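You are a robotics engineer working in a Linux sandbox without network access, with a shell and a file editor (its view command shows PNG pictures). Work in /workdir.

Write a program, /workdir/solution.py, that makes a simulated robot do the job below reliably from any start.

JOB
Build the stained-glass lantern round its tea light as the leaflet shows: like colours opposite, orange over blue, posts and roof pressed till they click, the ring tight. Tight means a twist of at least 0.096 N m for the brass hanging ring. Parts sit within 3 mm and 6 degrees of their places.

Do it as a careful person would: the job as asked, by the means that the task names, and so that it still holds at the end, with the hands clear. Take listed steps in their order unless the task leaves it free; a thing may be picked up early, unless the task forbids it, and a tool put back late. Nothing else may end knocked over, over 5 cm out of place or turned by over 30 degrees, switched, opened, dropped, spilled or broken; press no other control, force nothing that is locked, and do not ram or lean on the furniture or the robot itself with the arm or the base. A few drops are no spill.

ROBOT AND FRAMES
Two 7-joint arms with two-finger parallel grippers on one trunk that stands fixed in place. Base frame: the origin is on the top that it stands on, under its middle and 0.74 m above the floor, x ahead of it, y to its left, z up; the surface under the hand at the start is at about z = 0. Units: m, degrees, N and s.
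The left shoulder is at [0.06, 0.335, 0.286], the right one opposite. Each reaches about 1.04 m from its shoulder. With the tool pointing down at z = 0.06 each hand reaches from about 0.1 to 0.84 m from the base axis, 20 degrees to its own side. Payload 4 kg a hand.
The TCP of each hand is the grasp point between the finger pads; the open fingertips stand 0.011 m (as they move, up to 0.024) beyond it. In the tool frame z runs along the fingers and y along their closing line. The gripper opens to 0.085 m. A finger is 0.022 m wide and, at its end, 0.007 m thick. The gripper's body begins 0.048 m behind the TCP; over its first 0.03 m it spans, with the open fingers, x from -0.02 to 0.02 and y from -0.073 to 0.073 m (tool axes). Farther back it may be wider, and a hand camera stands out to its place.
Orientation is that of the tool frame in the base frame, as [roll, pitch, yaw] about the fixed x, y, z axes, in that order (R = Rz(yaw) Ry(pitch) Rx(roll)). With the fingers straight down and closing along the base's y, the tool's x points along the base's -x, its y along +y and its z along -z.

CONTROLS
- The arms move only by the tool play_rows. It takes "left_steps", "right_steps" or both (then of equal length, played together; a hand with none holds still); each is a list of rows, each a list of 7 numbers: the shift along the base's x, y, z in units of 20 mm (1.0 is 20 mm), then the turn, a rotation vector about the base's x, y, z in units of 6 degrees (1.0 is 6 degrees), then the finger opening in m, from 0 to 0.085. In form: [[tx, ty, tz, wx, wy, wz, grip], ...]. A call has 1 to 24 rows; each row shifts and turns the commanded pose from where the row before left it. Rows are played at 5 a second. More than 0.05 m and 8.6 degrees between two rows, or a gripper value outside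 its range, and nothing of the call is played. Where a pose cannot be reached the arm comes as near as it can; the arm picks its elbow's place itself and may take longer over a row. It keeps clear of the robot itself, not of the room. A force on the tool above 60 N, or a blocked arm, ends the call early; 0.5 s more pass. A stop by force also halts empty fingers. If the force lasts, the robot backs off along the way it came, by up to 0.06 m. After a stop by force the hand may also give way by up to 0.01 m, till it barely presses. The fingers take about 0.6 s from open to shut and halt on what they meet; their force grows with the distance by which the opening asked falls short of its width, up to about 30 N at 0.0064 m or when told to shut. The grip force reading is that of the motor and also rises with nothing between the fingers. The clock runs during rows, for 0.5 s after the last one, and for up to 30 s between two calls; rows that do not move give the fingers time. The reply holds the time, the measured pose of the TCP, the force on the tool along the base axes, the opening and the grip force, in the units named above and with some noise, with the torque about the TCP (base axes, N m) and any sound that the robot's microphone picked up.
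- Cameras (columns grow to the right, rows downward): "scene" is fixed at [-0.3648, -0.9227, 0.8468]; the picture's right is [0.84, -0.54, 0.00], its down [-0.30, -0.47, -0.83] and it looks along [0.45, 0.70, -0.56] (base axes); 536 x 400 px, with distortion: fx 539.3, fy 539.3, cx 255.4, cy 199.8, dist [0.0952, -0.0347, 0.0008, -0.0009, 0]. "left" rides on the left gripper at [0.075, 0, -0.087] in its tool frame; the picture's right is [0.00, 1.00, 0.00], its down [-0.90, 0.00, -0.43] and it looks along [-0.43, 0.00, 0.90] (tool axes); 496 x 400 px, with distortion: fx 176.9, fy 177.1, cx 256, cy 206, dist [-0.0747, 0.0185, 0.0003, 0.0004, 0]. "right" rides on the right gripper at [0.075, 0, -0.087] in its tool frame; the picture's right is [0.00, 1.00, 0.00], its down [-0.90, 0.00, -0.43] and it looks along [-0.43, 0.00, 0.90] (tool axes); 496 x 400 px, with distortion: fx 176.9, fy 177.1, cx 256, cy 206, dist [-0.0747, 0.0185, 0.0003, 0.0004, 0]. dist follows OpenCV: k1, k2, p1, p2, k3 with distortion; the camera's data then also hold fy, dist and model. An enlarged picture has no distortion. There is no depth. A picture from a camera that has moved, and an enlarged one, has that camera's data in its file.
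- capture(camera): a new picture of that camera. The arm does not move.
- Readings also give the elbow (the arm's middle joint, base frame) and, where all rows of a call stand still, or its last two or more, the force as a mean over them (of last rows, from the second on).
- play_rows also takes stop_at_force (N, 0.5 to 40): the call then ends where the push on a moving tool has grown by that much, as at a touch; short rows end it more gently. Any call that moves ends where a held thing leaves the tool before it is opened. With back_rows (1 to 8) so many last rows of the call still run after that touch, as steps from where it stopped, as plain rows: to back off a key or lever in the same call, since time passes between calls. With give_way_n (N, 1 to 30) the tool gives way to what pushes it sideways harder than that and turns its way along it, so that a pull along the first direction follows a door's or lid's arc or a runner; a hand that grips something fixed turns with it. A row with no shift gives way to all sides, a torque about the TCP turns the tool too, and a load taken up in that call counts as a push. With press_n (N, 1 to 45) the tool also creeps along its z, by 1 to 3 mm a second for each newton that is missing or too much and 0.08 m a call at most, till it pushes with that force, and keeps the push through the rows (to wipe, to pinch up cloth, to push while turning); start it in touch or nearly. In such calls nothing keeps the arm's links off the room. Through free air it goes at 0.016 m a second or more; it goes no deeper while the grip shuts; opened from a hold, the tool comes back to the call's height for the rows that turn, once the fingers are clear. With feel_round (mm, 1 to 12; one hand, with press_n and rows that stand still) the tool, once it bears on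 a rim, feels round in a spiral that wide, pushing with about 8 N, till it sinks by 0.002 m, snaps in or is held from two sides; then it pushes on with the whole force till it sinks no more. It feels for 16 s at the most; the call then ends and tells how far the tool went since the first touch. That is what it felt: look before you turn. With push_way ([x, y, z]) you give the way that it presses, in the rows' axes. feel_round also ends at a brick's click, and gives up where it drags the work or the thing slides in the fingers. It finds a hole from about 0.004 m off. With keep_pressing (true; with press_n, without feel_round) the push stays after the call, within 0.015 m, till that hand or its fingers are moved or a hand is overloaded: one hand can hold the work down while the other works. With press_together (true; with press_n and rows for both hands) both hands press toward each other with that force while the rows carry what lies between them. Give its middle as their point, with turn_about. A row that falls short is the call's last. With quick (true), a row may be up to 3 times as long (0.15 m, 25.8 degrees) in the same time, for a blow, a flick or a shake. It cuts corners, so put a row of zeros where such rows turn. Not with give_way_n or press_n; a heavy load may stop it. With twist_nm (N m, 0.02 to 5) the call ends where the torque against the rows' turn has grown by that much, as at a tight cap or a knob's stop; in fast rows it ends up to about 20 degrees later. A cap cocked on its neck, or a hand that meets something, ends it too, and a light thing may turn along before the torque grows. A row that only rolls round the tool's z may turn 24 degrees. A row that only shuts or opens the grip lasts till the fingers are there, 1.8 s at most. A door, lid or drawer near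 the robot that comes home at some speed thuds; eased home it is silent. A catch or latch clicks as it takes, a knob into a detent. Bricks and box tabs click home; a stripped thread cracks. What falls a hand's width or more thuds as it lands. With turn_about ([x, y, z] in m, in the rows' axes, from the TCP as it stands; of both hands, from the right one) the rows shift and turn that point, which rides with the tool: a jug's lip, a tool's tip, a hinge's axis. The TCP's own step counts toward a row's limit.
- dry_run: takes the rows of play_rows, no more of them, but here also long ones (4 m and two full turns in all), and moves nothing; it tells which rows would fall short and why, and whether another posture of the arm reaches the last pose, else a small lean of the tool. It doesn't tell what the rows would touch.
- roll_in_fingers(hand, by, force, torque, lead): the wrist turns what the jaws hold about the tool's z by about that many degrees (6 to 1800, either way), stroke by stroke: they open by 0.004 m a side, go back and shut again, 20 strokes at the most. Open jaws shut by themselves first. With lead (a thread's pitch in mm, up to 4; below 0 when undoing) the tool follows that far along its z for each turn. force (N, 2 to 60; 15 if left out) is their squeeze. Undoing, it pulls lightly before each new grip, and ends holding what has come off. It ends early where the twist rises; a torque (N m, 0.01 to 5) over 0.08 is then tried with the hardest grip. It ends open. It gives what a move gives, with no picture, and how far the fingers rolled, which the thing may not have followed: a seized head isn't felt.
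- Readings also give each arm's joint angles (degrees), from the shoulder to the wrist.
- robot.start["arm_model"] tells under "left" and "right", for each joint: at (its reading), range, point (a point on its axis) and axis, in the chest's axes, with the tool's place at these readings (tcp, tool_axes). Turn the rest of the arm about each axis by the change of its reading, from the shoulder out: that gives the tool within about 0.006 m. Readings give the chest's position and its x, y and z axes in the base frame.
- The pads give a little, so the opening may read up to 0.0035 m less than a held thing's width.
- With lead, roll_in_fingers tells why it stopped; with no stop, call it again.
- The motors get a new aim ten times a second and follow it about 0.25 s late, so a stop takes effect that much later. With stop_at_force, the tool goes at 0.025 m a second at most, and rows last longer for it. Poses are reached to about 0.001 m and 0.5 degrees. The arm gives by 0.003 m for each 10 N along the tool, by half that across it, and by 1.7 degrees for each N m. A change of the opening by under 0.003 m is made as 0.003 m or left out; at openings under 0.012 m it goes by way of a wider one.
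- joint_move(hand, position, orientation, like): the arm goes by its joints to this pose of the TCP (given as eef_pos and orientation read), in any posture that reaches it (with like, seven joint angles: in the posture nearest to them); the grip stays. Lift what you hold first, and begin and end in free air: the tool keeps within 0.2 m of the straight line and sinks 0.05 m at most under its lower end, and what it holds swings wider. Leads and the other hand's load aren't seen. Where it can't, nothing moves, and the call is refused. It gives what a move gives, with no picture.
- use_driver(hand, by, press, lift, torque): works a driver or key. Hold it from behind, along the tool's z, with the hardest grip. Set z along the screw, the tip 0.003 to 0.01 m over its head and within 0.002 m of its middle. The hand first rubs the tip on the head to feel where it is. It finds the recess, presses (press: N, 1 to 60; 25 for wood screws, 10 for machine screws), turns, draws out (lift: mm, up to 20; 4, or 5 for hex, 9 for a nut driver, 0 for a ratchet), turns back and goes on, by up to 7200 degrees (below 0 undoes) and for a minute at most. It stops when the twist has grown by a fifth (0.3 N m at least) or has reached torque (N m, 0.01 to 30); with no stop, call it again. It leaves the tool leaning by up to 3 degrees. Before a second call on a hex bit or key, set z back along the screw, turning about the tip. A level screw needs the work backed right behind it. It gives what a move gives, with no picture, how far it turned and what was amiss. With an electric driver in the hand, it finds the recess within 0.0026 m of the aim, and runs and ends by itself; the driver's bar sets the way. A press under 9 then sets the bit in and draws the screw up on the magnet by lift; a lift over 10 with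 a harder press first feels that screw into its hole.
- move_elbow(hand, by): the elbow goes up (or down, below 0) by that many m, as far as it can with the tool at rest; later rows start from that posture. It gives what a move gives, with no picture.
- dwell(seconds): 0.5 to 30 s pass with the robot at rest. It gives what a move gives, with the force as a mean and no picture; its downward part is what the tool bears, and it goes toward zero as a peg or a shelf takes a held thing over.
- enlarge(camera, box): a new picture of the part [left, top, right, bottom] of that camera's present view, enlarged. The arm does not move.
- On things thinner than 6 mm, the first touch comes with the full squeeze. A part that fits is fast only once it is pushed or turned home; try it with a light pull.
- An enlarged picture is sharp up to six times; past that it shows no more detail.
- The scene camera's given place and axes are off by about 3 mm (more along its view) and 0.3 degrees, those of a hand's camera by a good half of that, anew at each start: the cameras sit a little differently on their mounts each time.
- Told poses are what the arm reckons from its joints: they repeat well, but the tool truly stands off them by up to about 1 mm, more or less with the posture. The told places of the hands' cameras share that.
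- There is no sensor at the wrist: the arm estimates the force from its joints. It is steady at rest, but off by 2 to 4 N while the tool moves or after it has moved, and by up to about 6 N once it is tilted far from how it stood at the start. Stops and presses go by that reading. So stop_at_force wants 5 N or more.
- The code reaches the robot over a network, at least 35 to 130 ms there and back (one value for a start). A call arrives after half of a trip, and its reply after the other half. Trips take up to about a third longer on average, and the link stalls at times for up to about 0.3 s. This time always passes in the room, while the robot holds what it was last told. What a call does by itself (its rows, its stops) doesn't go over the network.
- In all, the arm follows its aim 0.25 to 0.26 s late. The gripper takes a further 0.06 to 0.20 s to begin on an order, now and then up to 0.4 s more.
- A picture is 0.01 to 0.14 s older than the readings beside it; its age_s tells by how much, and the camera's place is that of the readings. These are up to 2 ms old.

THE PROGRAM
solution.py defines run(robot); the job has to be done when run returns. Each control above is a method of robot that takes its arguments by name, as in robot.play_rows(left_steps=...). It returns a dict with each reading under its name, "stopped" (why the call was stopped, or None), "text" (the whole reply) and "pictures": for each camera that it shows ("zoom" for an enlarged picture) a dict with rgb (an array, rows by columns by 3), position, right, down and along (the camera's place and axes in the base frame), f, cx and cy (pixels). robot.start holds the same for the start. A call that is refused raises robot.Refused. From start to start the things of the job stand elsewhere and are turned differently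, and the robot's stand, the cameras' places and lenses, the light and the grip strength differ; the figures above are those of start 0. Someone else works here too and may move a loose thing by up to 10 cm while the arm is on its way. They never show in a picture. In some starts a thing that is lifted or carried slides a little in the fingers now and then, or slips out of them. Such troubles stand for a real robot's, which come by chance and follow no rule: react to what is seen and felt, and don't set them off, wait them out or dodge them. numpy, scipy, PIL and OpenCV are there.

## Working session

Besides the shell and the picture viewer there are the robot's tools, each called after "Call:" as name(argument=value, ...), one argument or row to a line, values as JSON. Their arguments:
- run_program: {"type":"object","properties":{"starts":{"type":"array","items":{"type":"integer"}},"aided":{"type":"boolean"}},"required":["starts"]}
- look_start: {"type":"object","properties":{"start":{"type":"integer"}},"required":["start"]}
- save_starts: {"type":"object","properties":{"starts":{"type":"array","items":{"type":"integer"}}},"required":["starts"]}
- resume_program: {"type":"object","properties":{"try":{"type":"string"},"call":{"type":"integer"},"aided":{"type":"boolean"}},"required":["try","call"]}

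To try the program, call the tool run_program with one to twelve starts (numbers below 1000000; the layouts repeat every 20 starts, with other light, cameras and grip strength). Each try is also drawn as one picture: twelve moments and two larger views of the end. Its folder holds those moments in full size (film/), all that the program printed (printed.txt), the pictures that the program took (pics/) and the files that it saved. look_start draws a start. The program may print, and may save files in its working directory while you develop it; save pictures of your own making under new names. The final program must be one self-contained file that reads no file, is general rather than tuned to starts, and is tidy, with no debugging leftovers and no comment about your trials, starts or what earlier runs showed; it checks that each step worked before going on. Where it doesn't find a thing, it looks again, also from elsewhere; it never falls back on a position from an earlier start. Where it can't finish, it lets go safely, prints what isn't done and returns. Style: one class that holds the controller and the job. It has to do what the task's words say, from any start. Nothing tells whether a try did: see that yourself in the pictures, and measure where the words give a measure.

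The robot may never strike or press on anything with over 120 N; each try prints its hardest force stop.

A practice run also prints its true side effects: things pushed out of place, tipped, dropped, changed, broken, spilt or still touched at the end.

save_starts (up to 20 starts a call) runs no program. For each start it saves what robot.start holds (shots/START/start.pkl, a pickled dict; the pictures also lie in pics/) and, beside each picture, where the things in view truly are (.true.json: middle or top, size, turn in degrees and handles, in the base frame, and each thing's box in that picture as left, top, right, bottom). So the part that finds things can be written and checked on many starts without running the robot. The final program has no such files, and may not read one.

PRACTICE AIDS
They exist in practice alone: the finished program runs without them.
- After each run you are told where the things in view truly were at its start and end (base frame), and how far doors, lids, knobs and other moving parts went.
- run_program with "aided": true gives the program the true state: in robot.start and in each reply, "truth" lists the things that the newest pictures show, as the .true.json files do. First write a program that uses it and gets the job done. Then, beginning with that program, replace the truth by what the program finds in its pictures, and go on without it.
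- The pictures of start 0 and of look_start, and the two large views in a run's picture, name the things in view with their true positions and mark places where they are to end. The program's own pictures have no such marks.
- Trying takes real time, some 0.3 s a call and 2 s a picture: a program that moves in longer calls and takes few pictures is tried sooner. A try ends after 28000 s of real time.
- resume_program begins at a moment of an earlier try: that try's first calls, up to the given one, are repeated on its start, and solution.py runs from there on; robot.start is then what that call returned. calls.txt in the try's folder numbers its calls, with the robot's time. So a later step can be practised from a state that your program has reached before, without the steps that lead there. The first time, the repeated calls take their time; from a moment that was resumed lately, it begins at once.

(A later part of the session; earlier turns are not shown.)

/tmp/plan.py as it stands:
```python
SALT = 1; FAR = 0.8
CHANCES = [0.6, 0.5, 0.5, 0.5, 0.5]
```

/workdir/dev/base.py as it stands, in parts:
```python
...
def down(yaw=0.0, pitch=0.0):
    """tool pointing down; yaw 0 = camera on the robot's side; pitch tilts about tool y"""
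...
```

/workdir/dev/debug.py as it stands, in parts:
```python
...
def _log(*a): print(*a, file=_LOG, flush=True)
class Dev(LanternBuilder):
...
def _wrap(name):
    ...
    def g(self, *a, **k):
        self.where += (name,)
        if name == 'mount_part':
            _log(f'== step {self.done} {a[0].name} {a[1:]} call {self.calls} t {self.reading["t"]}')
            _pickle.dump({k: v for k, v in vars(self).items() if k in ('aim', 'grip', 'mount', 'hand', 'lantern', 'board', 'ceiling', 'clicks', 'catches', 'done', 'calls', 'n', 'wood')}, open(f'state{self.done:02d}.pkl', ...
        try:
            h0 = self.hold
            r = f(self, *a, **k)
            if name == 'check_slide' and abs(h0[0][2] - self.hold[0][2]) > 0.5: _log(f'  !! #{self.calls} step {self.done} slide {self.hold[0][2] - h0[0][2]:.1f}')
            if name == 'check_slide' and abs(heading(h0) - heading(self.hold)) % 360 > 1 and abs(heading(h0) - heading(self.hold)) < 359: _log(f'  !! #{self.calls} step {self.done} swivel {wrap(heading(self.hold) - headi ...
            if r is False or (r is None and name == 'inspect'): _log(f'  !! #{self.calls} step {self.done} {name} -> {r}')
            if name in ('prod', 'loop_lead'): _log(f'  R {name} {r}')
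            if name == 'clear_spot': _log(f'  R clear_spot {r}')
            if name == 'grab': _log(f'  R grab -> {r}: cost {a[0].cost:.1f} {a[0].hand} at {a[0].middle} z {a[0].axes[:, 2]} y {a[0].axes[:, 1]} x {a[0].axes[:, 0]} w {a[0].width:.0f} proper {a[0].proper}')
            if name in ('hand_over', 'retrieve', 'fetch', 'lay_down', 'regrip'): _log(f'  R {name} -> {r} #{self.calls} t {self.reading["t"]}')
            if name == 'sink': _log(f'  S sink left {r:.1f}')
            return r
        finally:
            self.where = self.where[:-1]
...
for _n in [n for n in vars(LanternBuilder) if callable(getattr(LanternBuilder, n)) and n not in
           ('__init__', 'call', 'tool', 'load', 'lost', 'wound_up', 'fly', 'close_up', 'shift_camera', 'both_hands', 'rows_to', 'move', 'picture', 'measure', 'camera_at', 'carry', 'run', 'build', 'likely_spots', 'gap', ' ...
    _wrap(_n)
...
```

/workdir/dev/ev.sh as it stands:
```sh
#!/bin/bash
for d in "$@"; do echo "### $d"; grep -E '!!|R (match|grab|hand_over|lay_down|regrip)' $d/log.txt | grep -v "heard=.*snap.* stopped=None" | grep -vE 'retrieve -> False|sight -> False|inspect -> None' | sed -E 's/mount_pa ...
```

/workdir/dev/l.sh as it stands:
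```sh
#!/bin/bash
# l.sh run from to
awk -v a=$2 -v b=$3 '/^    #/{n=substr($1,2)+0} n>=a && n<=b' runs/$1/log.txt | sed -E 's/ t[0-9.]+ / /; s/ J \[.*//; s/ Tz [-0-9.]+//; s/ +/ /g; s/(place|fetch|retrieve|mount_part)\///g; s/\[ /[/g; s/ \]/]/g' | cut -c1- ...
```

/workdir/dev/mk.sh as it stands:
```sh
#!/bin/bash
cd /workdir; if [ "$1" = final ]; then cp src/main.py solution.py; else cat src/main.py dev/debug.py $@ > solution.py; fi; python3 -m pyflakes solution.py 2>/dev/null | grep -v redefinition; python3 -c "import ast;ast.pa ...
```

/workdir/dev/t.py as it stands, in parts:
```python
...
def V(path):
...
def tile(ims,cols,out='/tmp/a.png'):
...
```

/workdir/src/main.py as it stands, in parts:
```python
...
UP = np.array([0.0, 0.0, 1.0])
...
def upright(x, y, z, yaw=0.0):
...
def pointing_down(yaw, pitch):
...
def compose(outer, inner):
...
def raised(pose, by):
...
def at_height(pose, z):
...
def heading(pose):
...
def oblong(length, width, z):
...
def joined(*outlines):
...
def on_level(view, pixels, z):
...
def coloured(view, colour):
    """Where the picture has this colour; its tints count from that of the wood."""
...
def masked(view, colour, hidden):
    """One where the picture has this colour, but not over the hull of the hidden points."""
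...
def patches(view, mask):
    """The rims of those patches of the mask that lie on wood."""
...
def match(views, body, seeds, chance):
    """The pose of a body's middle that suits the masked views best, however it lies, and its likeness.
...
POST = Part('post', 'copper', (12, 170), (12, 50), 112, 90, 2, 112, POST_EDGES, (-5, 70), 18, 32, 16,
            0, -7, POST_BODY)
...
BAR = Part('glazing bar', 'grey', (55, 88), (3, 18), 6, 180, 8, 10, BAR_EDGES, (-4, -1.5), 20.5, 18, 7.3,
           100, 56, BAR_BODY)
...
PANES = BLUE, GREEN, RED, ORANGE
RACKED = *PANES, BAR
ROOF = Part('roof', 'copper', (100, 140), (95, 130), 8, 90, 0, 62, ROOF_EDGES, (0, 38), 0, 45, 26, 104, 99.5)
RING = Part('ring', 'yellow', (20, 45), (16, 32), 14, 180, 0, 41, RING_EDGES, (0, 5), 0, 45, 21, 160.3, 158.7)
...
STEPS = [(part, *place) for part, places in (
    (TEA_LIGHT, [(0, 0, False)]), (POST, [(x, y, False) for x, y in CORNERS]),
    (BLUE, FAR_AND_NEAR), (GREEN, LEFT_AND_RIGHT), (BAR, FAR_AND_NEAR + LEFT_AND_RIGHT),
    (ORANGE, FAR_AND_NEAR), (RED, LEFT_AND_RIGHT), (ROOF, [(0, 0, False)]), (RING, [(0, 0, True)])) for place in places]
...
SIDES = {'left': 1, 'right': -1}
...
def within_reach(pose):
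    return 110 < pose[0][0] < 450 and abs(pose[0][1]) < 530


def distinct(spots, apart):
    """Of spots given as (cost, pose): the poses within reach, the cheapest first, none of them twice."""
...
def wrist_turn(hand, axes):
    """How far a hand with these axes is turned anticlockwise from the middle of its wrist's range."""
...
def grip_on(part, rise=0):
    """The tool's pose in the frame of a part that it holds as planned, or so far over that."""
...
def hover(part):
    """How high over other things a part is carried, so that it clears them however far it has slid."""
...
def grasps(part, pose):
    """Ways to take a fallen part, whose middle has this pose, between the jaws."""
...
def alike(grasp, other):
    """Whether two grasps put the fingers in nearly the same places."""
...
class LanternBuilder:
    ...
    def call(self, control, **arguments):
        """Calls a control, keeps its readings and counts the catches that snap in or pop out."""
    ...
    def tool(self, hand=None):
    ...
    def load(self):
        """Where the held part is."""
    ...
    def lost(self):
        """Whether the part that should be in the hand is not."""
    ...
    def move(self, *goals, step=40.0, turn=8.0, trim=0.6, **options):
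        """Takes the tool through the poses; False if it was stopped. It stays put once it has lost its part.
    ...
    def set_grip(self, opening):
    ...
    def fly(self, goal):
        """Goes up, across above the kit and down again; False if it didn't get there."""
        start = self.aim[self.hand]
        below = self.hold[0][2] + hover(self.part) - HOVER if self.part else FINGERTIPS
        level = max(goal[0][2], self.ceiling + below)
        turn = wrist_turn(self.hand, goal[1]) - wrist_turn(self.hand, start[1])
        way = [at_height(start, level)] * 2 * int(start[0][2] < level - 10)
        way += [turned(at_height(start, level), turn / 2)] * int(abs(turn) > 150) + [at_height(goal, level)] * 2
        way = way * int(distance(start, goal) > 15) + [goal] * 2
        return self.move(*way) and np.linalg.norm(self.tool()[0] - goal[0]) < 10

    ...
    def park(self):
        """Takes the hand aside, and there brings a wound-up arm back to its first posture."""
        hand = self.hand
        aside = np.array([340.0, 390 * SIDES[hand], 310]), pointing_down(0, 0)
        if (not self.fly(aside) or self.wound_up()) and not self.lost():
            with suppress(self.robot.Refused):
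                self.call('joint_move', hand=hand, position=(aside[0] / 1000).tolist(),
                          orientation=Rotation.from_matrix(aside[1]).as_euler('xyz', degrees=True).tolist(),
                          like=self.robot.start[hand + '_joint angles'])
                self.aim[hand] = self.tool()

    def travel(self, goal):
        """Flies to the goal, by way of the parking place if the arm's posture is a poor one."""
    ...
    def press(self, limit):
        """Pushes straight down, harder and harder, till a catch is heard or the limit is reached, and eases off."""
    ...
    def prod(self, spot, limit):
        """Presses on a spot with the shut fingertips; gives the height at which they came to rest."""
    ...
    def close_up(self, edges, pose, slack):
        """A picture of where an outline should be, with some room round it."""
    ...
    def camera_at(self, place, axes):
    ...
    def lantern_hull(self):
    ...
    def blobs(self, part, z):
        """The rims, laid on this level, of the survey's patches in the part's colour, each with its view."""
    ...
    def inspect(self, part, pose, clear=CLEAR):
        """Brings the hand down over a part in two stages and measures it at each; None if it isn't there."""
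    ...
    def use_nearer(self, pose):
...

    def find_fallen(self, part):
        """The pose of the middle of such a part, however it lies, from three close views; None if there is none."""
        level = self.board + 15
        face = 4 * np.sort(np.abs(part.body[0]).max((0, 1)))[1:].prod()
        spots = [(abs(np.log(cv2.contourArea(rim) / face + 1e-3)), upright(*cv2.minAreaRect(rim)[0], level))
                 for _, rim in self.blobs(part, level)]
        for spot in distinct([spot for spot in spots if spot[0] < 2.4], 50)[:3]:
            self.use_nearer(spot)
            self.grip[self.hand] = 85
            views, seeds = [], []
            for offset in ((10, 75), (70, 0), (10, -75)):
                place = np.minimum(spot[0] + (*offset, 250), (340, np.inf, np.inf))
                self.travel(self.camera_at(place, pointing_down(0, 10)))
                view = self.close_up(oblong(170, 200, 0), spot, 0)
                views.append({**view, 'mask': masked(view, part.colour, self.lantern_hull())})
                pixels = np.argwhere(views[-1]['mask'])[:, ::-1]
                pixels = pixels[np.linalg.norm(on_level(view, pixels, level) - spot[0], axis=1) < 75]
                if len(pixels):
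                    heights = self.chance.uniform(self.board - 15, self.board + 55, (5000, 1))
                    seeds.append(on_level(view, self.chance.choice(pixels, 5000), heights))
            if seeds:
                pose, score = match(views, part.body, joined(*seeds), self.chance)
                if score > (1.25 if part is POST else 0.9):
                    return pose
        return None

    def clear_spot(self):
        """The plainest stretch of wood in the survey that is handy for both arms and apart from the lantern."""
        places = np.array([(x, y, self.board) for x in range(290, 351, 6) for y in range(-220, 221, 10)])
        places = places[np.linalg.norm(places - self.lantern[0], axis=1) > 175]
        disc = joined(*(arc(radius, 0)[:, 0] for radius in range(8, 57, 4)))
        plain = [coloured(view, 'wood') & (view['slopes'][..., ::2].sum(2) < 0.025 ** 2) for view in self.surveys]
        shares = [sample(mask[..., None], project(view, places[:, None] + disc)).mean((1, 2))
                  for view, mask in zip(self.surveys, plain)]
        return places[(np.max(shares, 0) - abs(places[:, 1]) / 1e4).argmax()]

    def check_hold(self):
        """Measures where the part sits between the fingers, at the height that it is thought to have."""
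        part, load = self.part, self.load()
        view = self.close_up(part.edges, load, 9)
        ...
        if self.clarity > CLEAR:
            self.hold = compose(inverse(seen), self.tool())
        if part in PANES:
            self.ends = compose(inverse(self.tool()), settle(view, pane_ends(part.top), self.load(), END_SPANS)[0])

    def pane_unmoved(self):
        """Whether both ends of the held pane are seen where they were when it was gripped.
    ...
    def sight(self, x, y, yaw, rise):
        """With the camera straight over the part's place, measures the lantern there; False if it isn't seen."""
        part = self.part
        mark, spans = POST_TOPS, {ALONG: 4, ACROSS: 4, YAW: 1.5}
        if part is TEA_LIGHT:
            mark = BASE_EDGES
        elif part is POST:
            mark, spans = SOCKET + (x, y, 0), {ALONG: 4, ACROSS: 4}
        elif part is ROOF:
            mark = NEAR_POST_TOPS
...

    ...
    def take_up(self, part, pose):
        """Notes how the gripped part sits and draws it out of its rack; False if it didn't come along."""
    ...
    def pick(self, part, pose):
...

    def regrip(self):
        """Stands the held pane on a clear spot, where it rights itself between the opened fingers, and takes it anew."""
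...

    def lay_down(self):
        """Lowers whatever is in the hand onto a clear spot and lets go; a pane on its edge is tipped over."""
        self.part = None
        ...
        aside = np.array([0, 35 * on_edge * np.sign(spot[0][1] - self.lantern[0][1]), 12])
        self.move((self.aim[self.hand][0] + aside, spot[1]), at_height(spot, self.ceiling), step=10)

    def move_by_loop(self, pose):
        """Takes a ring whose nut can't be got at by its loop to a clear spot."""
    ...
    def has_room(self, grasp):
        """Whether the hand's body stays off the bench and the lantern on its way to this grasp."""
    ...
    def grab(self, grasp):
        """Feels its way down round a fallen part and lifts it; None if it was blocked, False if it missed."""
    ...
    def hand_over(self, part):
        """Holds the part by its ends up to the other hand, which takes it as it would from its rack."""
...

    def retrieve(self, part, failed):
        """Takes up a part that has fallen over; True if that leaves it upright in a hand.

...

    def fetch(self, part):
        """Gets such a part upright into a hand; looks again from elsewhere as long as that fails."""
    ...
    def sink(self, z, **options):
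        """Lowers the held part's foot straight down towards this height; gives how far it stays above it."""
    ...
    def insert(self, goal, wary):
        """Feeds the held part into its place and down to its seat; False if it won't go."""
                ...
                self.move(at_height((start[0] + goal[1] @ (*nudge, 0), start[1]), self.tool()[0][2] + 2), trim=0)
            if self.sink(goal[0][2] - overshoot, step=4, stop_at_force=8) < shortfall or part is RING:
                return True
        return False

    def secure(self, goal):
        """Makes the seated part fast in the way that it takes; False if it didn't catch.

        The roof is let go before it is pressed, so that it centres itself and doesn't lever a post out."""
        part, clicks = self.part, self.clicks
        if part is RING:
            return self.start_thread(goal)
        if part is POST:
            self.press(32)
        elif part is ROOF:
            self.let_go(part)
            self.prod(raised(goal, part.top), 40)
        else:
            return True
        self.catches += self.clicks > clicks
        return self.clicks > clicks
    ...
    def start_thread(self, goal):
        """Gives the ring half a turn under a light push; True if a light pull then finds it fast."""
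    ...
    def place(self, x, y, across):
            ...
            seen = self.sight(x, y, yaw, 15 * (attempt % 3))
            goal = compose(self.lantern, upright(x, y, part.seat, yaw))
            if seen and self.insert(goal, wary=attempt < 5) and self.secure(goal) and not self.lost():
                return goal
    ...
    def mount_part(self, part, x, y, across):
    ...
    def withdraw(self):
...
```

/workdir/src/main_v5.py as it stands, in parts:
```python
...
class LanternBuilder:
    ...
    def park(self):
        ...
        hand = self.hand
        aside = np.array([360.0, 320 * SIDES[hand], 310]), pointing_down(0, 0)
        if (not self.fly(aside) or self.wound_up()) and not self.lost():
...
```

```bash
cd /workdir; python3 - <<'E'
s=open('src/main.py').read()
def rep(a,b,n=1):
    global s
    assert s.count(a)==n,(a,s.count(a)); s=s.replace(a,b)
def between(a,b,new):
    global s
    i=s.index(a); j=s.index(b,i); s=s[:i]+new+s[j:]
rep("np.array([340.0, 390 * SIDES[hand], 310])","np.array([360.0, 320 * SIDES[hand], 310])")
rep('''            with suppress(self.robot.Refused):
                self.call('joint_move',''','''            with suppress(self.robot.Refused):
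                self.call('move_elbow', hand=hand, by=0.2)
                self.call('joint_move',''')
rep("return 110 < pose[0][0] < 450","return 30 < pose[0][0] < 450")
between("    def find_fallen(self, part):","    def clear_spot(self):",'''    def fallen_spots(self, part):
        """Where the survey shows patches that may be such a part, however it lies; those of the best size first."""
        level = self.board + 15
        face = 4 * np.sort(np.abs(part.body[0]).max((0, 1)))[1:].prod()
        spots = [(abs(np.log(cv2.contourArea(rim) / face + 1e-3)), upright(*cv2.minAreaRect(rim)[0], level))
                 for _, rim in self.blobs(part, level)]
        return distinct([spot for spot in spots if spot[0] < 2.4], 50)[:3]

    def find_fallen(self, part, spot):
        """The pose of the middle of such a part near the spot, from three close views; None if there is none."""
        self.use_nearer(spot)
        self.grip[self.hand] = 85
        views, seeds = [], []
        for ahead, aside in ((10, 75), (70, 0), (10, -75)):
            place = np.array([np.clip(spot[0][0] + ahead, 190 + ahead, 340), spot[0][1] + aside, self.board + 265])
            self.travel(self.camera_at(place, pointing_down(0, 10)))
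            view = self.close_up(oblong(170, 200, 0), spot, 0)
            views.append({**view, 'mask': masked(view, part.colour, self.lantern_hull())})
            pixels = np.argwhere(views[-1]['mask'])[:, ::-1]
            pixels = pixels[np.linalg.norm(on_level(view, pixels, spot[0][2]) - spot[0], axis=1) < 75]
            if len(pixels):
                heights = self.chance.uniform(self.board - 15, self.board + 55, (5000, 1))
                seeds.append(on_level(view, self.chance.choice(pixels, 5000), heights))
        if not seeds:
            return None
        pose, score = match(views, part.body, joined(*seeds), self.chance)
        return pose if score > (1.15 if part is POST else 0.9) else None

''')
between("    def regrip(self):","    def lay_down(self):",'''    def renew_hold(self):
        """Stands the held post or pane on a clear spot, which tells how far it hangs down.

        A pane also rights itself there between the opened fingers."""
        part, spot = self.part, upright(*self.clear_spot())
        self.travel(compose(raised(spot, hover(part)), self.hold))
        self.sink(self.board - (12 if part is POST else 1), step=2, stop_at_force=7)
        if self.lost():
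            return
        if part is POST:
            spot = at_height(self.load(), self.board)
        else:
            self.part = None
            self.set_grip(part.opening)
            self.move(*2 * [compose(spot, grip_on(part))], step=5)
            self.set_grip(0)
        self.take_up(part, spot)

''')
rep('''        """Lowers whatever is in the hand onto a clear spot and lets go; a pane on its edge is tipped over."""''',
    '''        """Lowers whatever is in the hand onto a clear spot, lets go and gives the spot; a pane is tipped over."""''')
rep('''at_height(spot, self.ceiling), step=10)
''','''at_height(spot, self.ceiling), step=10)
        return upright(*spot[0] + 2 * aside * [1, 1, 0] + 10 * UP)
''')
rep('''        if part in PANES:
            self.regrip()
        return True
''','''        if part is not BAR:
            self.renew_hold()
        return True
''')
between("    def retrieve(self, part, failed):","    def fetch(self, part):",'''    def grab_somehow(self, part, pose, failed):
        """Tries the best grasps on a fallen part and gives the one that holds it; None if none does."""
        tries = 4
        for grasp in sorted(grasps(part, pose), key=lambda grasp: grasp.cost):
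            if self.has_room(grasp) and sum(alike(grasp, other) for other in failed) < 2:
                held = self.grab(grasp)
                if held:
                    return grasp
                failed += [grasp] * (2 if held is None else 1)
                tries -= 1
                if held is not None or not tries:
                    break
        return None

    def retrieve(self, part, failed):
        """Takes up a part that has fallen over; True if that leaves it upright in a hand.

        One that can't be taken by its ends where it lies is first moved to a clear spot."""
        pose = next(filter(None, (self.find_fallen(part, spot) for spot in self.fallen_spots(part))), None)
        for _ in range(3):
            if not pose:
                break
            if part in RACKED and abs(pose[1][2, 0]) < 0.09 and (part is BAR or abs(pose[1][2, 2]) > 0.99):
                foot = self.board + part.rest * (pose[0][2] - part.top / 2 > self.board + 5)
                standing = self.inspect(part, upright(*pose[0][:2], foot, heading(pose)))
                if standing and self.pick(part, standing):
                    return True
            grasp = self.grab_somehow(part, pose, failed)
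            if not grasp or grasp.proper:
                return bool(grasp) and self.hand_over(part)
            pose = self.find_fallen(part, self.lay_down())
        return False

''')
rep('''            if part in PANES:
                self.regrip()
            else:
''','''            if part in (POST, *PANES):
                self.renew_hold()
            else:
''')
rep('''        start = self.aim[self.hand]
        overshoot,''','''        start, clicks = self.aim[self.hand], self.clicks
        overshoot,''')
rep('''            if self.sink(goal[0][2] - overshoot, step=4, stop_at_force=8) < shortfall or part is RING:
''','''            seated = self.sink(goal[0][2] - overshoot, step=4, stop_at_force=8) < shortfall
            if seated or part is RING or part is POST and self.clicks > clicks:
''')
rep('''    def secure(self, goal):
        """Makes the seated part fast in the way that it takes; False if it didn't catch.
''','''    def secure(self, goal, clicks):
        """Makes the seated part fast in the way that it takes; False if no catch is heard beyond these clicks.
''')
rep("        part, clicks = self.part, self.clicks\n        if part is RING:\n            return self.start_thread(goal)\n        if part is POST:\n            self.press(32)\n        elif part is ROOF:",
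    "        part = self.part\n        if part is RING:\n            return self.start_thread(goal)\n        if part not in (POST, ROOF):\n            return True\n        if part is ROOF:")
rep('''            self.prod(raised(goal, part.top), 40)
        else:
            return True
''','''            self.prod(raised(goal, part.top), 40)
        elif self.clicks <= clicks:
            self.press(26)
''')
rep('''            goal = compose(self.lantern, upright(x, y, part.seat, yaw))
            if seen and self.insert(goal, wary=attempt < 5) and self.secure(goal) and not self.lost():''',
'''            goal, clicks = compose(self.lantern, upright(x, y, part.seat, yaw)), self.clicks
            if seen and self.insert(goal, wary=attempt < 5) and self.secure(goal, clicks) and not self.lost():''')
open('src/main.py','w').write(s)
d=open('dev/debug.py').read()
d=d.replace("'regrip'","'renew_hold'").replace("'has_room', 'holding'","'has_room', 'holding', 'fallen_spots'").replace("_log(f'  R {name} -> {r} #","_log(f'  R {name} -> {r if name != \"lay_down\" else r[0]} #")
open('dev/debug.py','w').write(d)
E
sed -i 's/regrip/renew_hold/' dev/ev.sh
sed -n '/def secure/,/def reseat/p' src/main.py; sed -n '/def lay_down/,/def move_by/p' src/main.py; dev/l.sh 025_start11 176 181;  grep -n . runs/025_start11/calls.txt | sed -n '175,182p' | cut -c1-120
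```

```text
    def secure(self, goal, clicks):
        """Makes the seated part fast in the way that it takes; False if no catch is heard beyond these clicks.

        The roof is let go before it is pressed, so that it centres itself and doesn't lever a post out."""
        part = self.part
        if part is RING:
            return self.start_thread(goal)
        if part not in (POST, ROOF):
            return True
        if part is ROOF:
            self.let_go(part)
            self.prod(raised(goal, part.top), 40)
        elif self.clicks <= clicks:
            self.press(26)
        self.catches += self.clicks > clicks
        return self.clicks > clicks

    def reseat_posts(self, near):
    def lay_down(self):
        """Lowers whatever is in the hand onto a clear spot, lets go and gives the spot; a pane is tipped over."""
        self.part = None
        on_edge = self.gap() < 3.6
        spot = self.clear_spot(), pointing_down(0 if on_edge else 90 * SIDES[self.hand], 0)
        self.travel(at_height(spot, self.ceiling + 100))
        self.move(raised(spot, 125))
        self.move(raised(spot, finger_reach(self.gap())), step=4, trim=0, stop_at_force=7)
        self.set_grip(min(self.gap() + 14, 85))
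        aside = np.array([0, 35 * on_edge * np.sign(spot[0][1] - self.lantern[0][1]), 12])
        self.move((self.aim[self.hand][0] + aside, spot[1]), at_height(spot, self.ceiling), step=10)
        return upright(*spot[0] + 2 * aside * [1, 1, 0] + 10 * UP)

    def move_by_loop(self, pose):
 #176 pick/take_up r n6 tcp [219.5 -425.3 136.7] foot [216.37 -425.27 43.72] rot [0.09 0.3 0.87] F[-1.8, 2.1, -2.7] op 15.9
 R fetch -> None #176 t 253.4
 #177 sight/travel r n5 tcp [219.5 -424.7 274.5] foot [216.53 -424.52 181.51] rot [0.19 0.2 1.04] F[-4.3, 2.0, -1.7] op 20.1
 !! #177 step 4 sight/travel heard=thud clicks=3 stopped=None
 #178 sight/travel r n1 tcp [219.5 -424.7 274.5] foot [216.37 -424.52 181.52] rot [0.19 0.3 1.04] F[-4.3, 2.0, -1.6] op 0.0
 !! DROP step 4 post row 3 of 5 up; foot [216.37 -424.52 181.52] heard thud
 !! #178 step 4 sight -> False
 #179 let_go/set_grip r n1 tcp [219.5 -424.7 274.5] F[-4.4, 1.9, -1.7] op 32.1
 #180 let_go r n7 tcp [219.8 -425.3 328.1] F[-2.6, 2.5, -1.4] op 32.1
 #181 survey/travel r n10 tcp [362. -219.3 291.1] F[-1.9, 1.5, -1.1] op 28.8
175:175 251.6 s enlarge
176:176 253.4 s play_rows
177:177 255.0 s play_rows
178:178 256.2 s play_rows
179:179 257.3 s play_rows
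180:180 259.3 s play_rows
181:181 261.9 s play_rows
182:182 261.9 s enlarge
```

```bash
cd /workdir; sed -i 's/upright(\*spot\[0\] + 2 \* aside \* \[1, 1, 0\] + 10 \* UP)/upright(*spot[0] + aside)/' src/main.py; cat > dev/r1.py <<'E'


def run(robot):
    d = Dev.__new__(Dev); d.robot = robot; d.reading = dict(robot.start)
    d.__dict__.update(_pickle.load(open(f'/workdir/runs/{RUN}/state{STEP:02d}.pkl', 'rb')))
    d.lens = _pickle.load(open('/workdir/dev/lens_' + RUN.split('start')[1] + '.pkl', 'rb'))
    robot.start.update({h + '_joint angles': j for h, j in d.lens.pop('J').items()})
    d.hand = HAND; d.part = d.hold = d.clarity = d.ends = None; d.aim = {h: d.tool(h) for h in SIDES}
    d.grip = {h: min(85, 1000 * d.reading[h + '_opening']) for h in SIDES}
    d.surveys, d.spots, d.chance = [None], {STEPS[STEP][0].name: []}, np.random.default_rng(0)
    try:
        for step in STEPS[STEP:LAST + 1]:
            d.mount_part(*step); d.done += 1
        d.withdraw()
    except Exception:
        print(_tb.format_exc()[-700:])
    print('done', d.done, 't', d.reading['t'], 'calls', d.calls, 'pictures', d.n, 'clicks', d.clicks)
E
python3 - <<'E'
d=open('/workdir/dev/debug.py').read()
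d=d.replace("'n', 'wood')}","'n', 'wood', 'lens')}")
open('/workdir/dev/debug.py','w').write(d)
E
ls shots | head -30 | tr '\n' ' '; python3 - <<'E'
import pickle,os
for s in os.listdir('/workdir/shots'):
    S=pickle.load(open(f'/workdir/shots/{s}/start.pkl','rb'))
    L={h:S['pictures'][h] for h in ('left','right')}; L['J']={h:S[h+'_joint angles'] for h in ('left','right')}
    pickle.dump(L,open(f'/workdir/dev/lens_{s}.pkl','wb'))
E
echo "RUN='025_start11'; STEP=4; LAST=4; HAND='right'" > /tmp/plan.py; dev/mk.sh dev/r1.py /tmp/plan.py
```

```text
0 1 10 11 12 13 14 15 16 17 18 19 2 3 4 5 6 7 8 9 
```

Call:
resume_program(
  try="025_start11",
  call=180,
  aided=true,
)

```text
start 11: the program ran to its end; ended at 469 s after 114 calls; force stops 0; side effects: none; picture: runs/026_start11/film.png
truly, at the start (base frame, m): white tea light middle [0.32, 0.2, 0.023], turned -90.0 degrees; tall blue pane middle [0.213, 0.065, 0.045], turned 0.0 degrees; grey glazing bar middle [0.213, 0.245, 0.028], turned 0.0 degrees; short orange pane middle [0.213, -0.165, 0.035], turned 0.0 degrees; tall blue pane middle [0.213, 0.11, 0.045], turned 0.0 degrees; grey glazing bar middle [0.213, 0.285, 0.028], turned 0.0 degrees; short orange pane middle [0.213, -0.21, 0.035], turned 0.0 degrees; tall green pane middle [0.213, 0.155, 0.045], turned 0.0 degrees; grey glazing bar middle [0.213, 0.325, 0.028], turned 0.0 degrees; short red pane middle [0.213, -0.255, 0.035], turned 0.0 degrees; tall green pane middle [0.213, 0.2, 0.045], turned 0.0 degrees; grey glazing bar middle [0.213, 0.365, 0.028], turned 0.0 degrees; short red pane middle [0.213, -0.3, 0.035], turned 0.0 degrees; grooved lantern post middle [0.273, -0.365, 0.073], turned -90.0 degrees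; grooved lantern post middle [0.273, -0.425, 0.073], turned -90.0 degrees; grooved lantern post middle [0.217, -0.365, 0.073], turned -90.0 degrees
truly, at the end (base frame, m): white tea light middle [0.231, -0.05, 0.037], turned -90.0 degrees; tall blue pane middle [0.213, 0.065, 0.045], turned 0.0 degrees; grey glazing bar middle [0.213, 0.245, 0.028], turned 0.0 degrees; short orange pane middle [0.213, -0.165, 0.035], turned 0.0 degrees; tall blue pane middle [0.213, 0.11, 0.045], turned 0.0 degrees; grey glazing bar middle [0.213, 0.285, 0.028], turned 0.0 degrees; short orange pane middle [0.213, -0.21, 0.035], turned 0.0 degrees; tall green pane middle [0.213, 0.155, 0.045], turned 0.0 degrees; grey glazing bar middle [0.213, 0.325, 0.028], turned 0.0 degrees; short red pane middle [0.213, -0.255, 0.035], turned 0.0 degrees; tall green pane middle [0.213, 0.2, 0.045], turned 0.0 degrees; grey glazing bar middle [0.213, 0.365, 0.028], turned 0.0 degrees; short red pane middle [0.213, -0.3, 0.035], turned 0.0 degrees; grooved lantern post middle [0.272, -0.008, 0.077], turned -91.0 degrees; grooved lantern post middle [0.188, -0.008, 0.077], turned -90.0 degrees; grooved lantern post middle [0.272, -0.092, 0.077], turned -91.0 degrees
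Traceback (most recent call last):
  File "solution.py", line 1379, in run
    d.mount_part(*step); d.done += 1
    ~~~~~~~~~~~~^^^^^^^
  File "solution.py", line 1344, in g
    r = f(self, *a, **k)
  File "solution.py", line 1223, in mount_part
    self.fetch(part)
    ~~~~~~~~~~^^^^^^
  File "solution.py", line 1344, in g
    r = f(self, *a, **k)
  File "solution.py", line 1080, in fetch
    raise RuntimeError(f'no {part.name} could be found and picked up')
RuntimeError: no post could be found and picked up

done 4 t 469.0 calls 280 pictures 82 clicks 3
```

```bash
cd /workdir; dev/ev.sh runs/026_start11 | cut -c1-100 | head -20; cat > /tmp/o.py <<'E'
import sys; sys.path.insert(0,'/workdir/dev')
from t import *
ims=[]
for g in sorted(glob.glob('/workdir/runs/026_start11/p*_survey.png'))[:8]:
    v=V(g[:-4]); 
    if v['hand']!='right': continue
    m=masked(v,'copper',None); im=np.ascontiguousarray(v['rgb'][:,:,::-1]); im[m>0]=(255,0,255); im[coloured(v,'wood')]//=2
    for rim in patches(v,m):
        r=on_level(v,rim,30)[:,:2].astype(np.float32); print(g[-18:],np.round(cv2.minAreaRect(r)[0]),round(cv2.contourArea(r)))
    ims.append(im)
tile(ims,2)
E
python3 /tmp/o.py
```

```text
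### runs/026_start11
 R match044 q 1.27 at [ 62.86 -432.03 8.07] tilt 90 yaw -13 | truth short red pane [0.213, -0.3, 0.0
 R grab -> None: cost 2.5 right at [ 56.12 -462.08 7.97] z [ 0.11 0.49 -0.87] w 16 proper False
 R grab -> None: cost 2.7 left at [ 62.86 -432.03 8.07] z [-0.11 -0.49 -0.87] w 16 proper False
 R grab -> None: cost 3.1 left at [ 69.59 -401.97 8.18] z [-0.06 -0.25 -0.97] w 16 proper False
 R match049 q 1.25 at [ 62.52 -431.88 6.49] tilt 90 yaw 145 | truth short red pane [0.213, -0.3, 0.0
 R match054 q 1.25 at [ 62.86 -431.55 7.39] tilt 90 yaw -178 | truth short red pane [0.213, -0.3, 0.
 R grab -> None: cost 3.7 left at [ 56.22 -461.63 7.63] z [-0.11 -0.49 -0.87] w 16 proper False
 R match059 q 0.29 at [433.67 478.14 16.84] tilt 30 yaw -85 | truth grey glazing bar [0.213, 0.365, 
 R match062 q 1.25 at [ 62.68 -432.31 7.22] tilt 89 yaw -24 | truth short red pane [0.213, -0.3, 0.0
 R match067 q 1.25 at [ 62.85 -431.7 7.73] tilt 90 yaw -13 | truth short red pane [0.213, -0.3, 0.03
 R match072 q 1.27 at [ 62.72 -432.07 7.73] tilt 89 yaw 168 | truth short red pane [0.213, -0.3, 0.0
 R match077 q 1.23 at [ 62.81 -431.75 7.55] tilt 90 yaw -12 | truth short red pane [0.213, -0.3, 0.0
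 R match082 q 1.26 at [ 62.82 -432.01 7.31] tilt 90 yaw -5 | truth short red pane [0.213, -0.3, 0.03
p040_04_survey.png [ 353. -536.] 23
p040_04_survey.png [ 324. -240.] 11598
p040_04_survey.png [ 248. -164.] 11
p040_04_survey.png [ 245. -209.] 49
p040_04_survey.png [ 237. -256.] 120
p040_04_survey.png [ 221. -160.] 0
p040_04_survey.png [ 198. -207.] 21
p040_04_survey.png [ 195. -548.] 605
p040_04_survey.png [ 191. -256.] 163
p040_04_survey.png [ 208. -300.] 639
p040_04_survey.png [215. -12.] 15713
p040_04_survey.png [  78. -422.] 2039
p046_04_survey.png [ 323. -239.] 8615
p046_04_survey.png [ 243. -167.] 72
p046_04_survey.png [ 237. -207.] 19
p046_04_survey.png [ 185. -166.] 36
p046_04_survey.png [ 210. -254.] 610
p046_04_survey.png [ 211. -301.] 989
p046_04_survey.png [ 189. -207.] 36
p046_04_survey.png [218. -28.] 13468
p046_04_survey.png [  74. -422.] 1300
p050_04_survey.png [ 322. -242.] 10222
p050_04_survey.png [ 240. -301.] 123
p050_04_survey.png [ 238. -255.] 187
p050_04_survey.png [ 185. -173.] 12
p050_04_survey.png [ 184. -200.] 0
p050_04_survey.png [ 183. -218.] 11
p050_04_survey.png [ 185. -301.] 176
p050_04_survey.png [ 181. -153.] 0
p050_04_survey.png [ 182. -257.] 228
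p050_04_survey.png [227. -45.] 12883
p050_04_survey.png [  75. -428.] 1993
p050_04_survey.png [ 120. -572.] 9278
p056_04_survey.png [ 325. -239.] 11984
p056_04_survey.png [ 238. -212.] 28
p056_04_survey.png [ 239. -170.] 55
p056_04_survey.png [ 219. -164.] 0
p056_04_survey.png [ 190. -173.] 0
p056_04_survey.png [ 182. -162.] 21
p056_04_survey.png [ 210. -302.] 1129
p056_04_survey.png [ 179. -209.] 55
p056_04_survey.png [ 209. -256.] 887
p056_04_survey.png [205. -37.] 13647
p056_04_survey.png [  80. -420.] 1274
```

View /tmp/a.png

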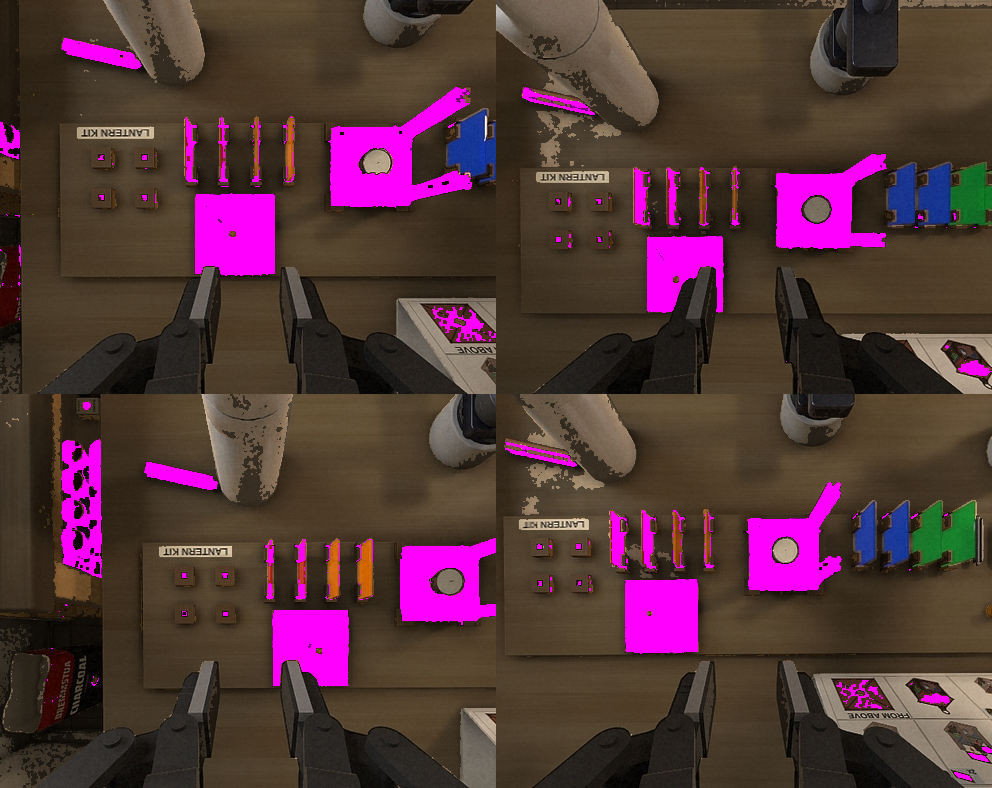

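```bash
cd /workdir; awk '/R match044/{f=1} f' runs/026_start11/log.txt | head -16 | sed -E 's/ t[0-9.]+ / /; s/ Tz [-0-9.]+//; s/ +/ /g; s/(place|fetch|retrieve|mount_part|grab_somehow)\///g' | cut -c1-200; python3 - <<'E'
import sys; sys.path.insert(0,'/workdir/src')
from main import *
np.set_printoptions(precision=2,suppress=True)
L=np.array([0.218,0.976,0]); up=np.array([0,0,1.]); pose=(np.array([62.9,-432,8]),np.array([np.cross(up,L),up,L]).T)
for g in sorted(grasps(POST,pose),key=lambda g:g.cost): print(round(g.cost,1),g.hand,g.middle,g.axes[:,2],g.axes[:,0], round(wrist_turn(g.hand,g.axes)), g.middle-322*g.axes[:,2])
E
```

```text
 R match044 q 1.27 at [ 62.86 -432.03 8.07] tilt 90 yaw -13 | truth short red pane [0.213, -0.3, 0.035] yaw 0.0 tilt 0
 #179 grab r n16 tcp [ 36. -554.4 173.4] F[-1.8, 2.5, 0.3] op 28.8 J [-143 44 -70 112 25 81 136] Ez 593
 #180 grab r n24 tcp [ 47.6 -498.6 73.7] F[-3.0, -2.1, 2.1] op 28.8 J [-139 51 -60 128 36 60 127] Ez 556
 #181 grab r n8 tcp [ 47.9 -498.1 73.4] F[-1.1, 1.2, -0.2] op 28.8 J [-139 51 -61 129 36 60 127] Ez 557
 #182 grab r n10 tcp [ 34.7 -554.9 240. ] F[-3.0, 1.1, -0.5] op 28.8 J [-147 37 -75 107 19 90 140] Ez 624
 R grab -> None: cost 2.5 right at [ 56.12 -462.08 7.97] z [ 0.11 0.49 -0.87] y [ 0.98 -0.22 0. ] x [0.19 0.85 0.5 ] w 16 proper False
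 #183 grab/use/park r n20 tcp [ 359.5 -319.1 309.4] F[-2.7, 0.3, 0.5] op 28.8 J [-75 12 -89 105 13 75 163] Ez 698
 #184 grab l n22 tcp [ 122.4 -247. 200.1] F[2.0, -0.8, 0.4] op 30.3 J [ 52 34 -38 95 15 34 22] Ez 637
 #185 grab/park l n23 tcp [361.1 319.3 310.1] F[-0.4, -0.1, 0.4] op 30.3 J [-63 4 -67 105 3 74 175] Ez 706
 R grab -> None: cost 2.7 left at [ 62.86 -432.03 8.07] z [-0.11 -0.49 -0.87] y [-0.98 0.22 -0. ] x [-0.19 -0.85 0.5 ] w 16 proper False
 #186 grab l n22 tcp [ 135.5 -224.1 207.6] F[0.3, -0.2, 1.1] op 30.3 J [ 60 35 -31 83 14 55 26] Ez 632
 #187 grab/park l n22 tcp [360.8 320.8 310. ] F[1.5, -0.3, 0.1] op 30.3 J [-60 4 -64 104 3 74 175] Ez 706
 R grab -> None: cost 3.1 left at [ 69.59 -401.97 8.18] z [-0.06 -0.25 -0.97] y [-0.98 0.22 -0. ] x [-0.21 -0.94 0.26] w 16 proper False
 !! #187 step 4 retrieve -> False
 R retrieve -> False #187 t 316.0
 #188 survey/travel l n8 tcp [300.7 149.2 306.9] F[0.7, 1.4, 1.7] op 30.3 J [-14 27 -60 92 5 92 133] Ez 663
2.5 right [  56.19 -462.06    8.  ] [ 0.11  0.49 -0.87] [0.19 0.85 0.5 ] -3 [  21.09 -619.2   286.86]
2.6 right [  62.9 -432.     8. ] [ 0.15  0.69 -0.71] [0.15 0.69 0.71] -3 [  13.26 -654.22  235.69]
2.7 left [  62.9 -432.     8. ] [-0.11 -0.49 -0.87] [-0.19 -0.85  0.5 ] -23 [  98.   -274.86  286.86]
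2.9 right [  62.9 -432.     8. ] [-0.15  0.53 -0.84] [0.19 0.85 0.5 ] -3 [ 110.34 -601.95  277.36]
3.0 left [  62.9 -432.     8. ] [-0.15 -0.69 -0.71] [-0.15 -0.69  0.71] -23 [ 112.54 -209.78  235.69]
3.1 left [  69.61 -401.94    8.  ] [-0.06 -0.25 -0.97] [-0.21 -0.94  0.26] -23 [  87.78 -320.6   319.03]
3.2 left [  69.61 -401.94    8.  ] [-0.11 -0.49 -0.87] [-0.19 -0.85  0.5 ] -23 [ 104.71 -244.8   286.86]
3.4 right [  56.19 -462.06    8.  ] [ 0.15  0.69 -0.71] [0.15 0.69 0.71] -3 [   6.55 -684.28  235.69]
3.5 left [  69.61 -401.94    8.  ] [-0.15 -0.69 -0.71] [-0.15 -0.69  0.71] -23 [ 119.25 -179.72  235.69]
3.6 right [  56.19 -462.06    8.  ] [ 0.36  0.41 -0.84] [0.19 0.85 0.5 ] -3 [ -59.06 -595.67  277.36]
3.6 right [  56.19 -462.06    8.  ] [-0.15  0.53 -0.84] [0.19 0.85 0.5 ] -3 [ 103.62 -632.01  277.36]
3.7 left [  62.9 -432.     8. ] [ 0.2  -0.3  -0.93] [-0.21 -0.94  0.26] -23 [  -0.89 -335.26  308.43]
3.7 right [  62.9 -432.     8. ] [ 0.4   0.61 -0.68] [0.15 0.69 0.71] -3 [ -66.38 -628.48  227.93]
3.7 right [  62.9 -432.     8. ] [-0.1   0.72 -0.68] [0.15 0.69 0.71] -3 [  96.29 -664.82  227.93]
3.7 left [  62.9 -432.     8. ] [ 0.15 -0.53 -0.84] [-0.19 -0.85  0.5 ] -23 [  15.46 -262.05  277.36]
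3.9 left [  62.9 -432.     8. ] [ 0.1  -0.72 -0.68] [-0.15 -0.69  0.71] -23 [  29.51 -199.18  227.93]
4.1 left [  69.61 -401.94    8.  ] [ 0.2  -0.3  -0.93] [-0.21 -0.94  0.26] -23 [   5.82 -305.2   308.43]
4.2 left [  62.9 -432.     8. ] [-0.36 -0.41 -0.84] [-0.19 -0.85  0.5 ] -23 [ 178.14 -298.39  277.36]
4.2 left [  69.61 -401.94    8.  ] [ 0.15 -0.53 -0.84] [-0.19 -0.85  0.5 ] -23 [  22.18 -231.99  277.36]
4.4 left [  62.9 -432.     8. ] [-0.4  -0.61 -0.68] [-0.15 -0.69  0.71] -23 [ 192.18 -235.52  227.93]
4.5 right [  56.19 -462.06    8.  ] [ 0.4   0.61 -0.68] [0.15 0.69 0.71] -3 [ -73.1  -658.54  227.93]
4.5 right [  56.19 -462.06    8.  ] [-0.1   0.72 -0.68] [0.15 0.69 0.71] -3 [  89.58 -694.88  227.93]
4.5 left [  69.61 -401.94    8.  ] [ 0.1  -0.72 -0.68] [-0.15 -0.69  0.71] -23 [  36.22 -169.12  227.93]
4.6 left [  69.61 -401.94    8.  ] [-0.36 -0.41 -0.84] [-0.19 -0.85  0.5 ] -23 [ 184.86 -268.33  277.36]
4.9 left [  69.61 -401.94    8.  ] [-0.4  -0.61 -0.68] [-0.15 -0.69  0.71] -23 [ 198.9  -205.46  227.93]
```

```bash
cd /workdir; cat > /tmp/plan.py <<'E'
SALT = 2; FAR = 0.8
CHANCES = [0.2] + [0.1] * 4 + [0.25] * 4 + [0.3] * 4 + [0.25] * 4 + [0.6, 0.8]
E
dev/mk.sh dev/h1.py /tmp/plan.py
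```

```text
(no output)
```

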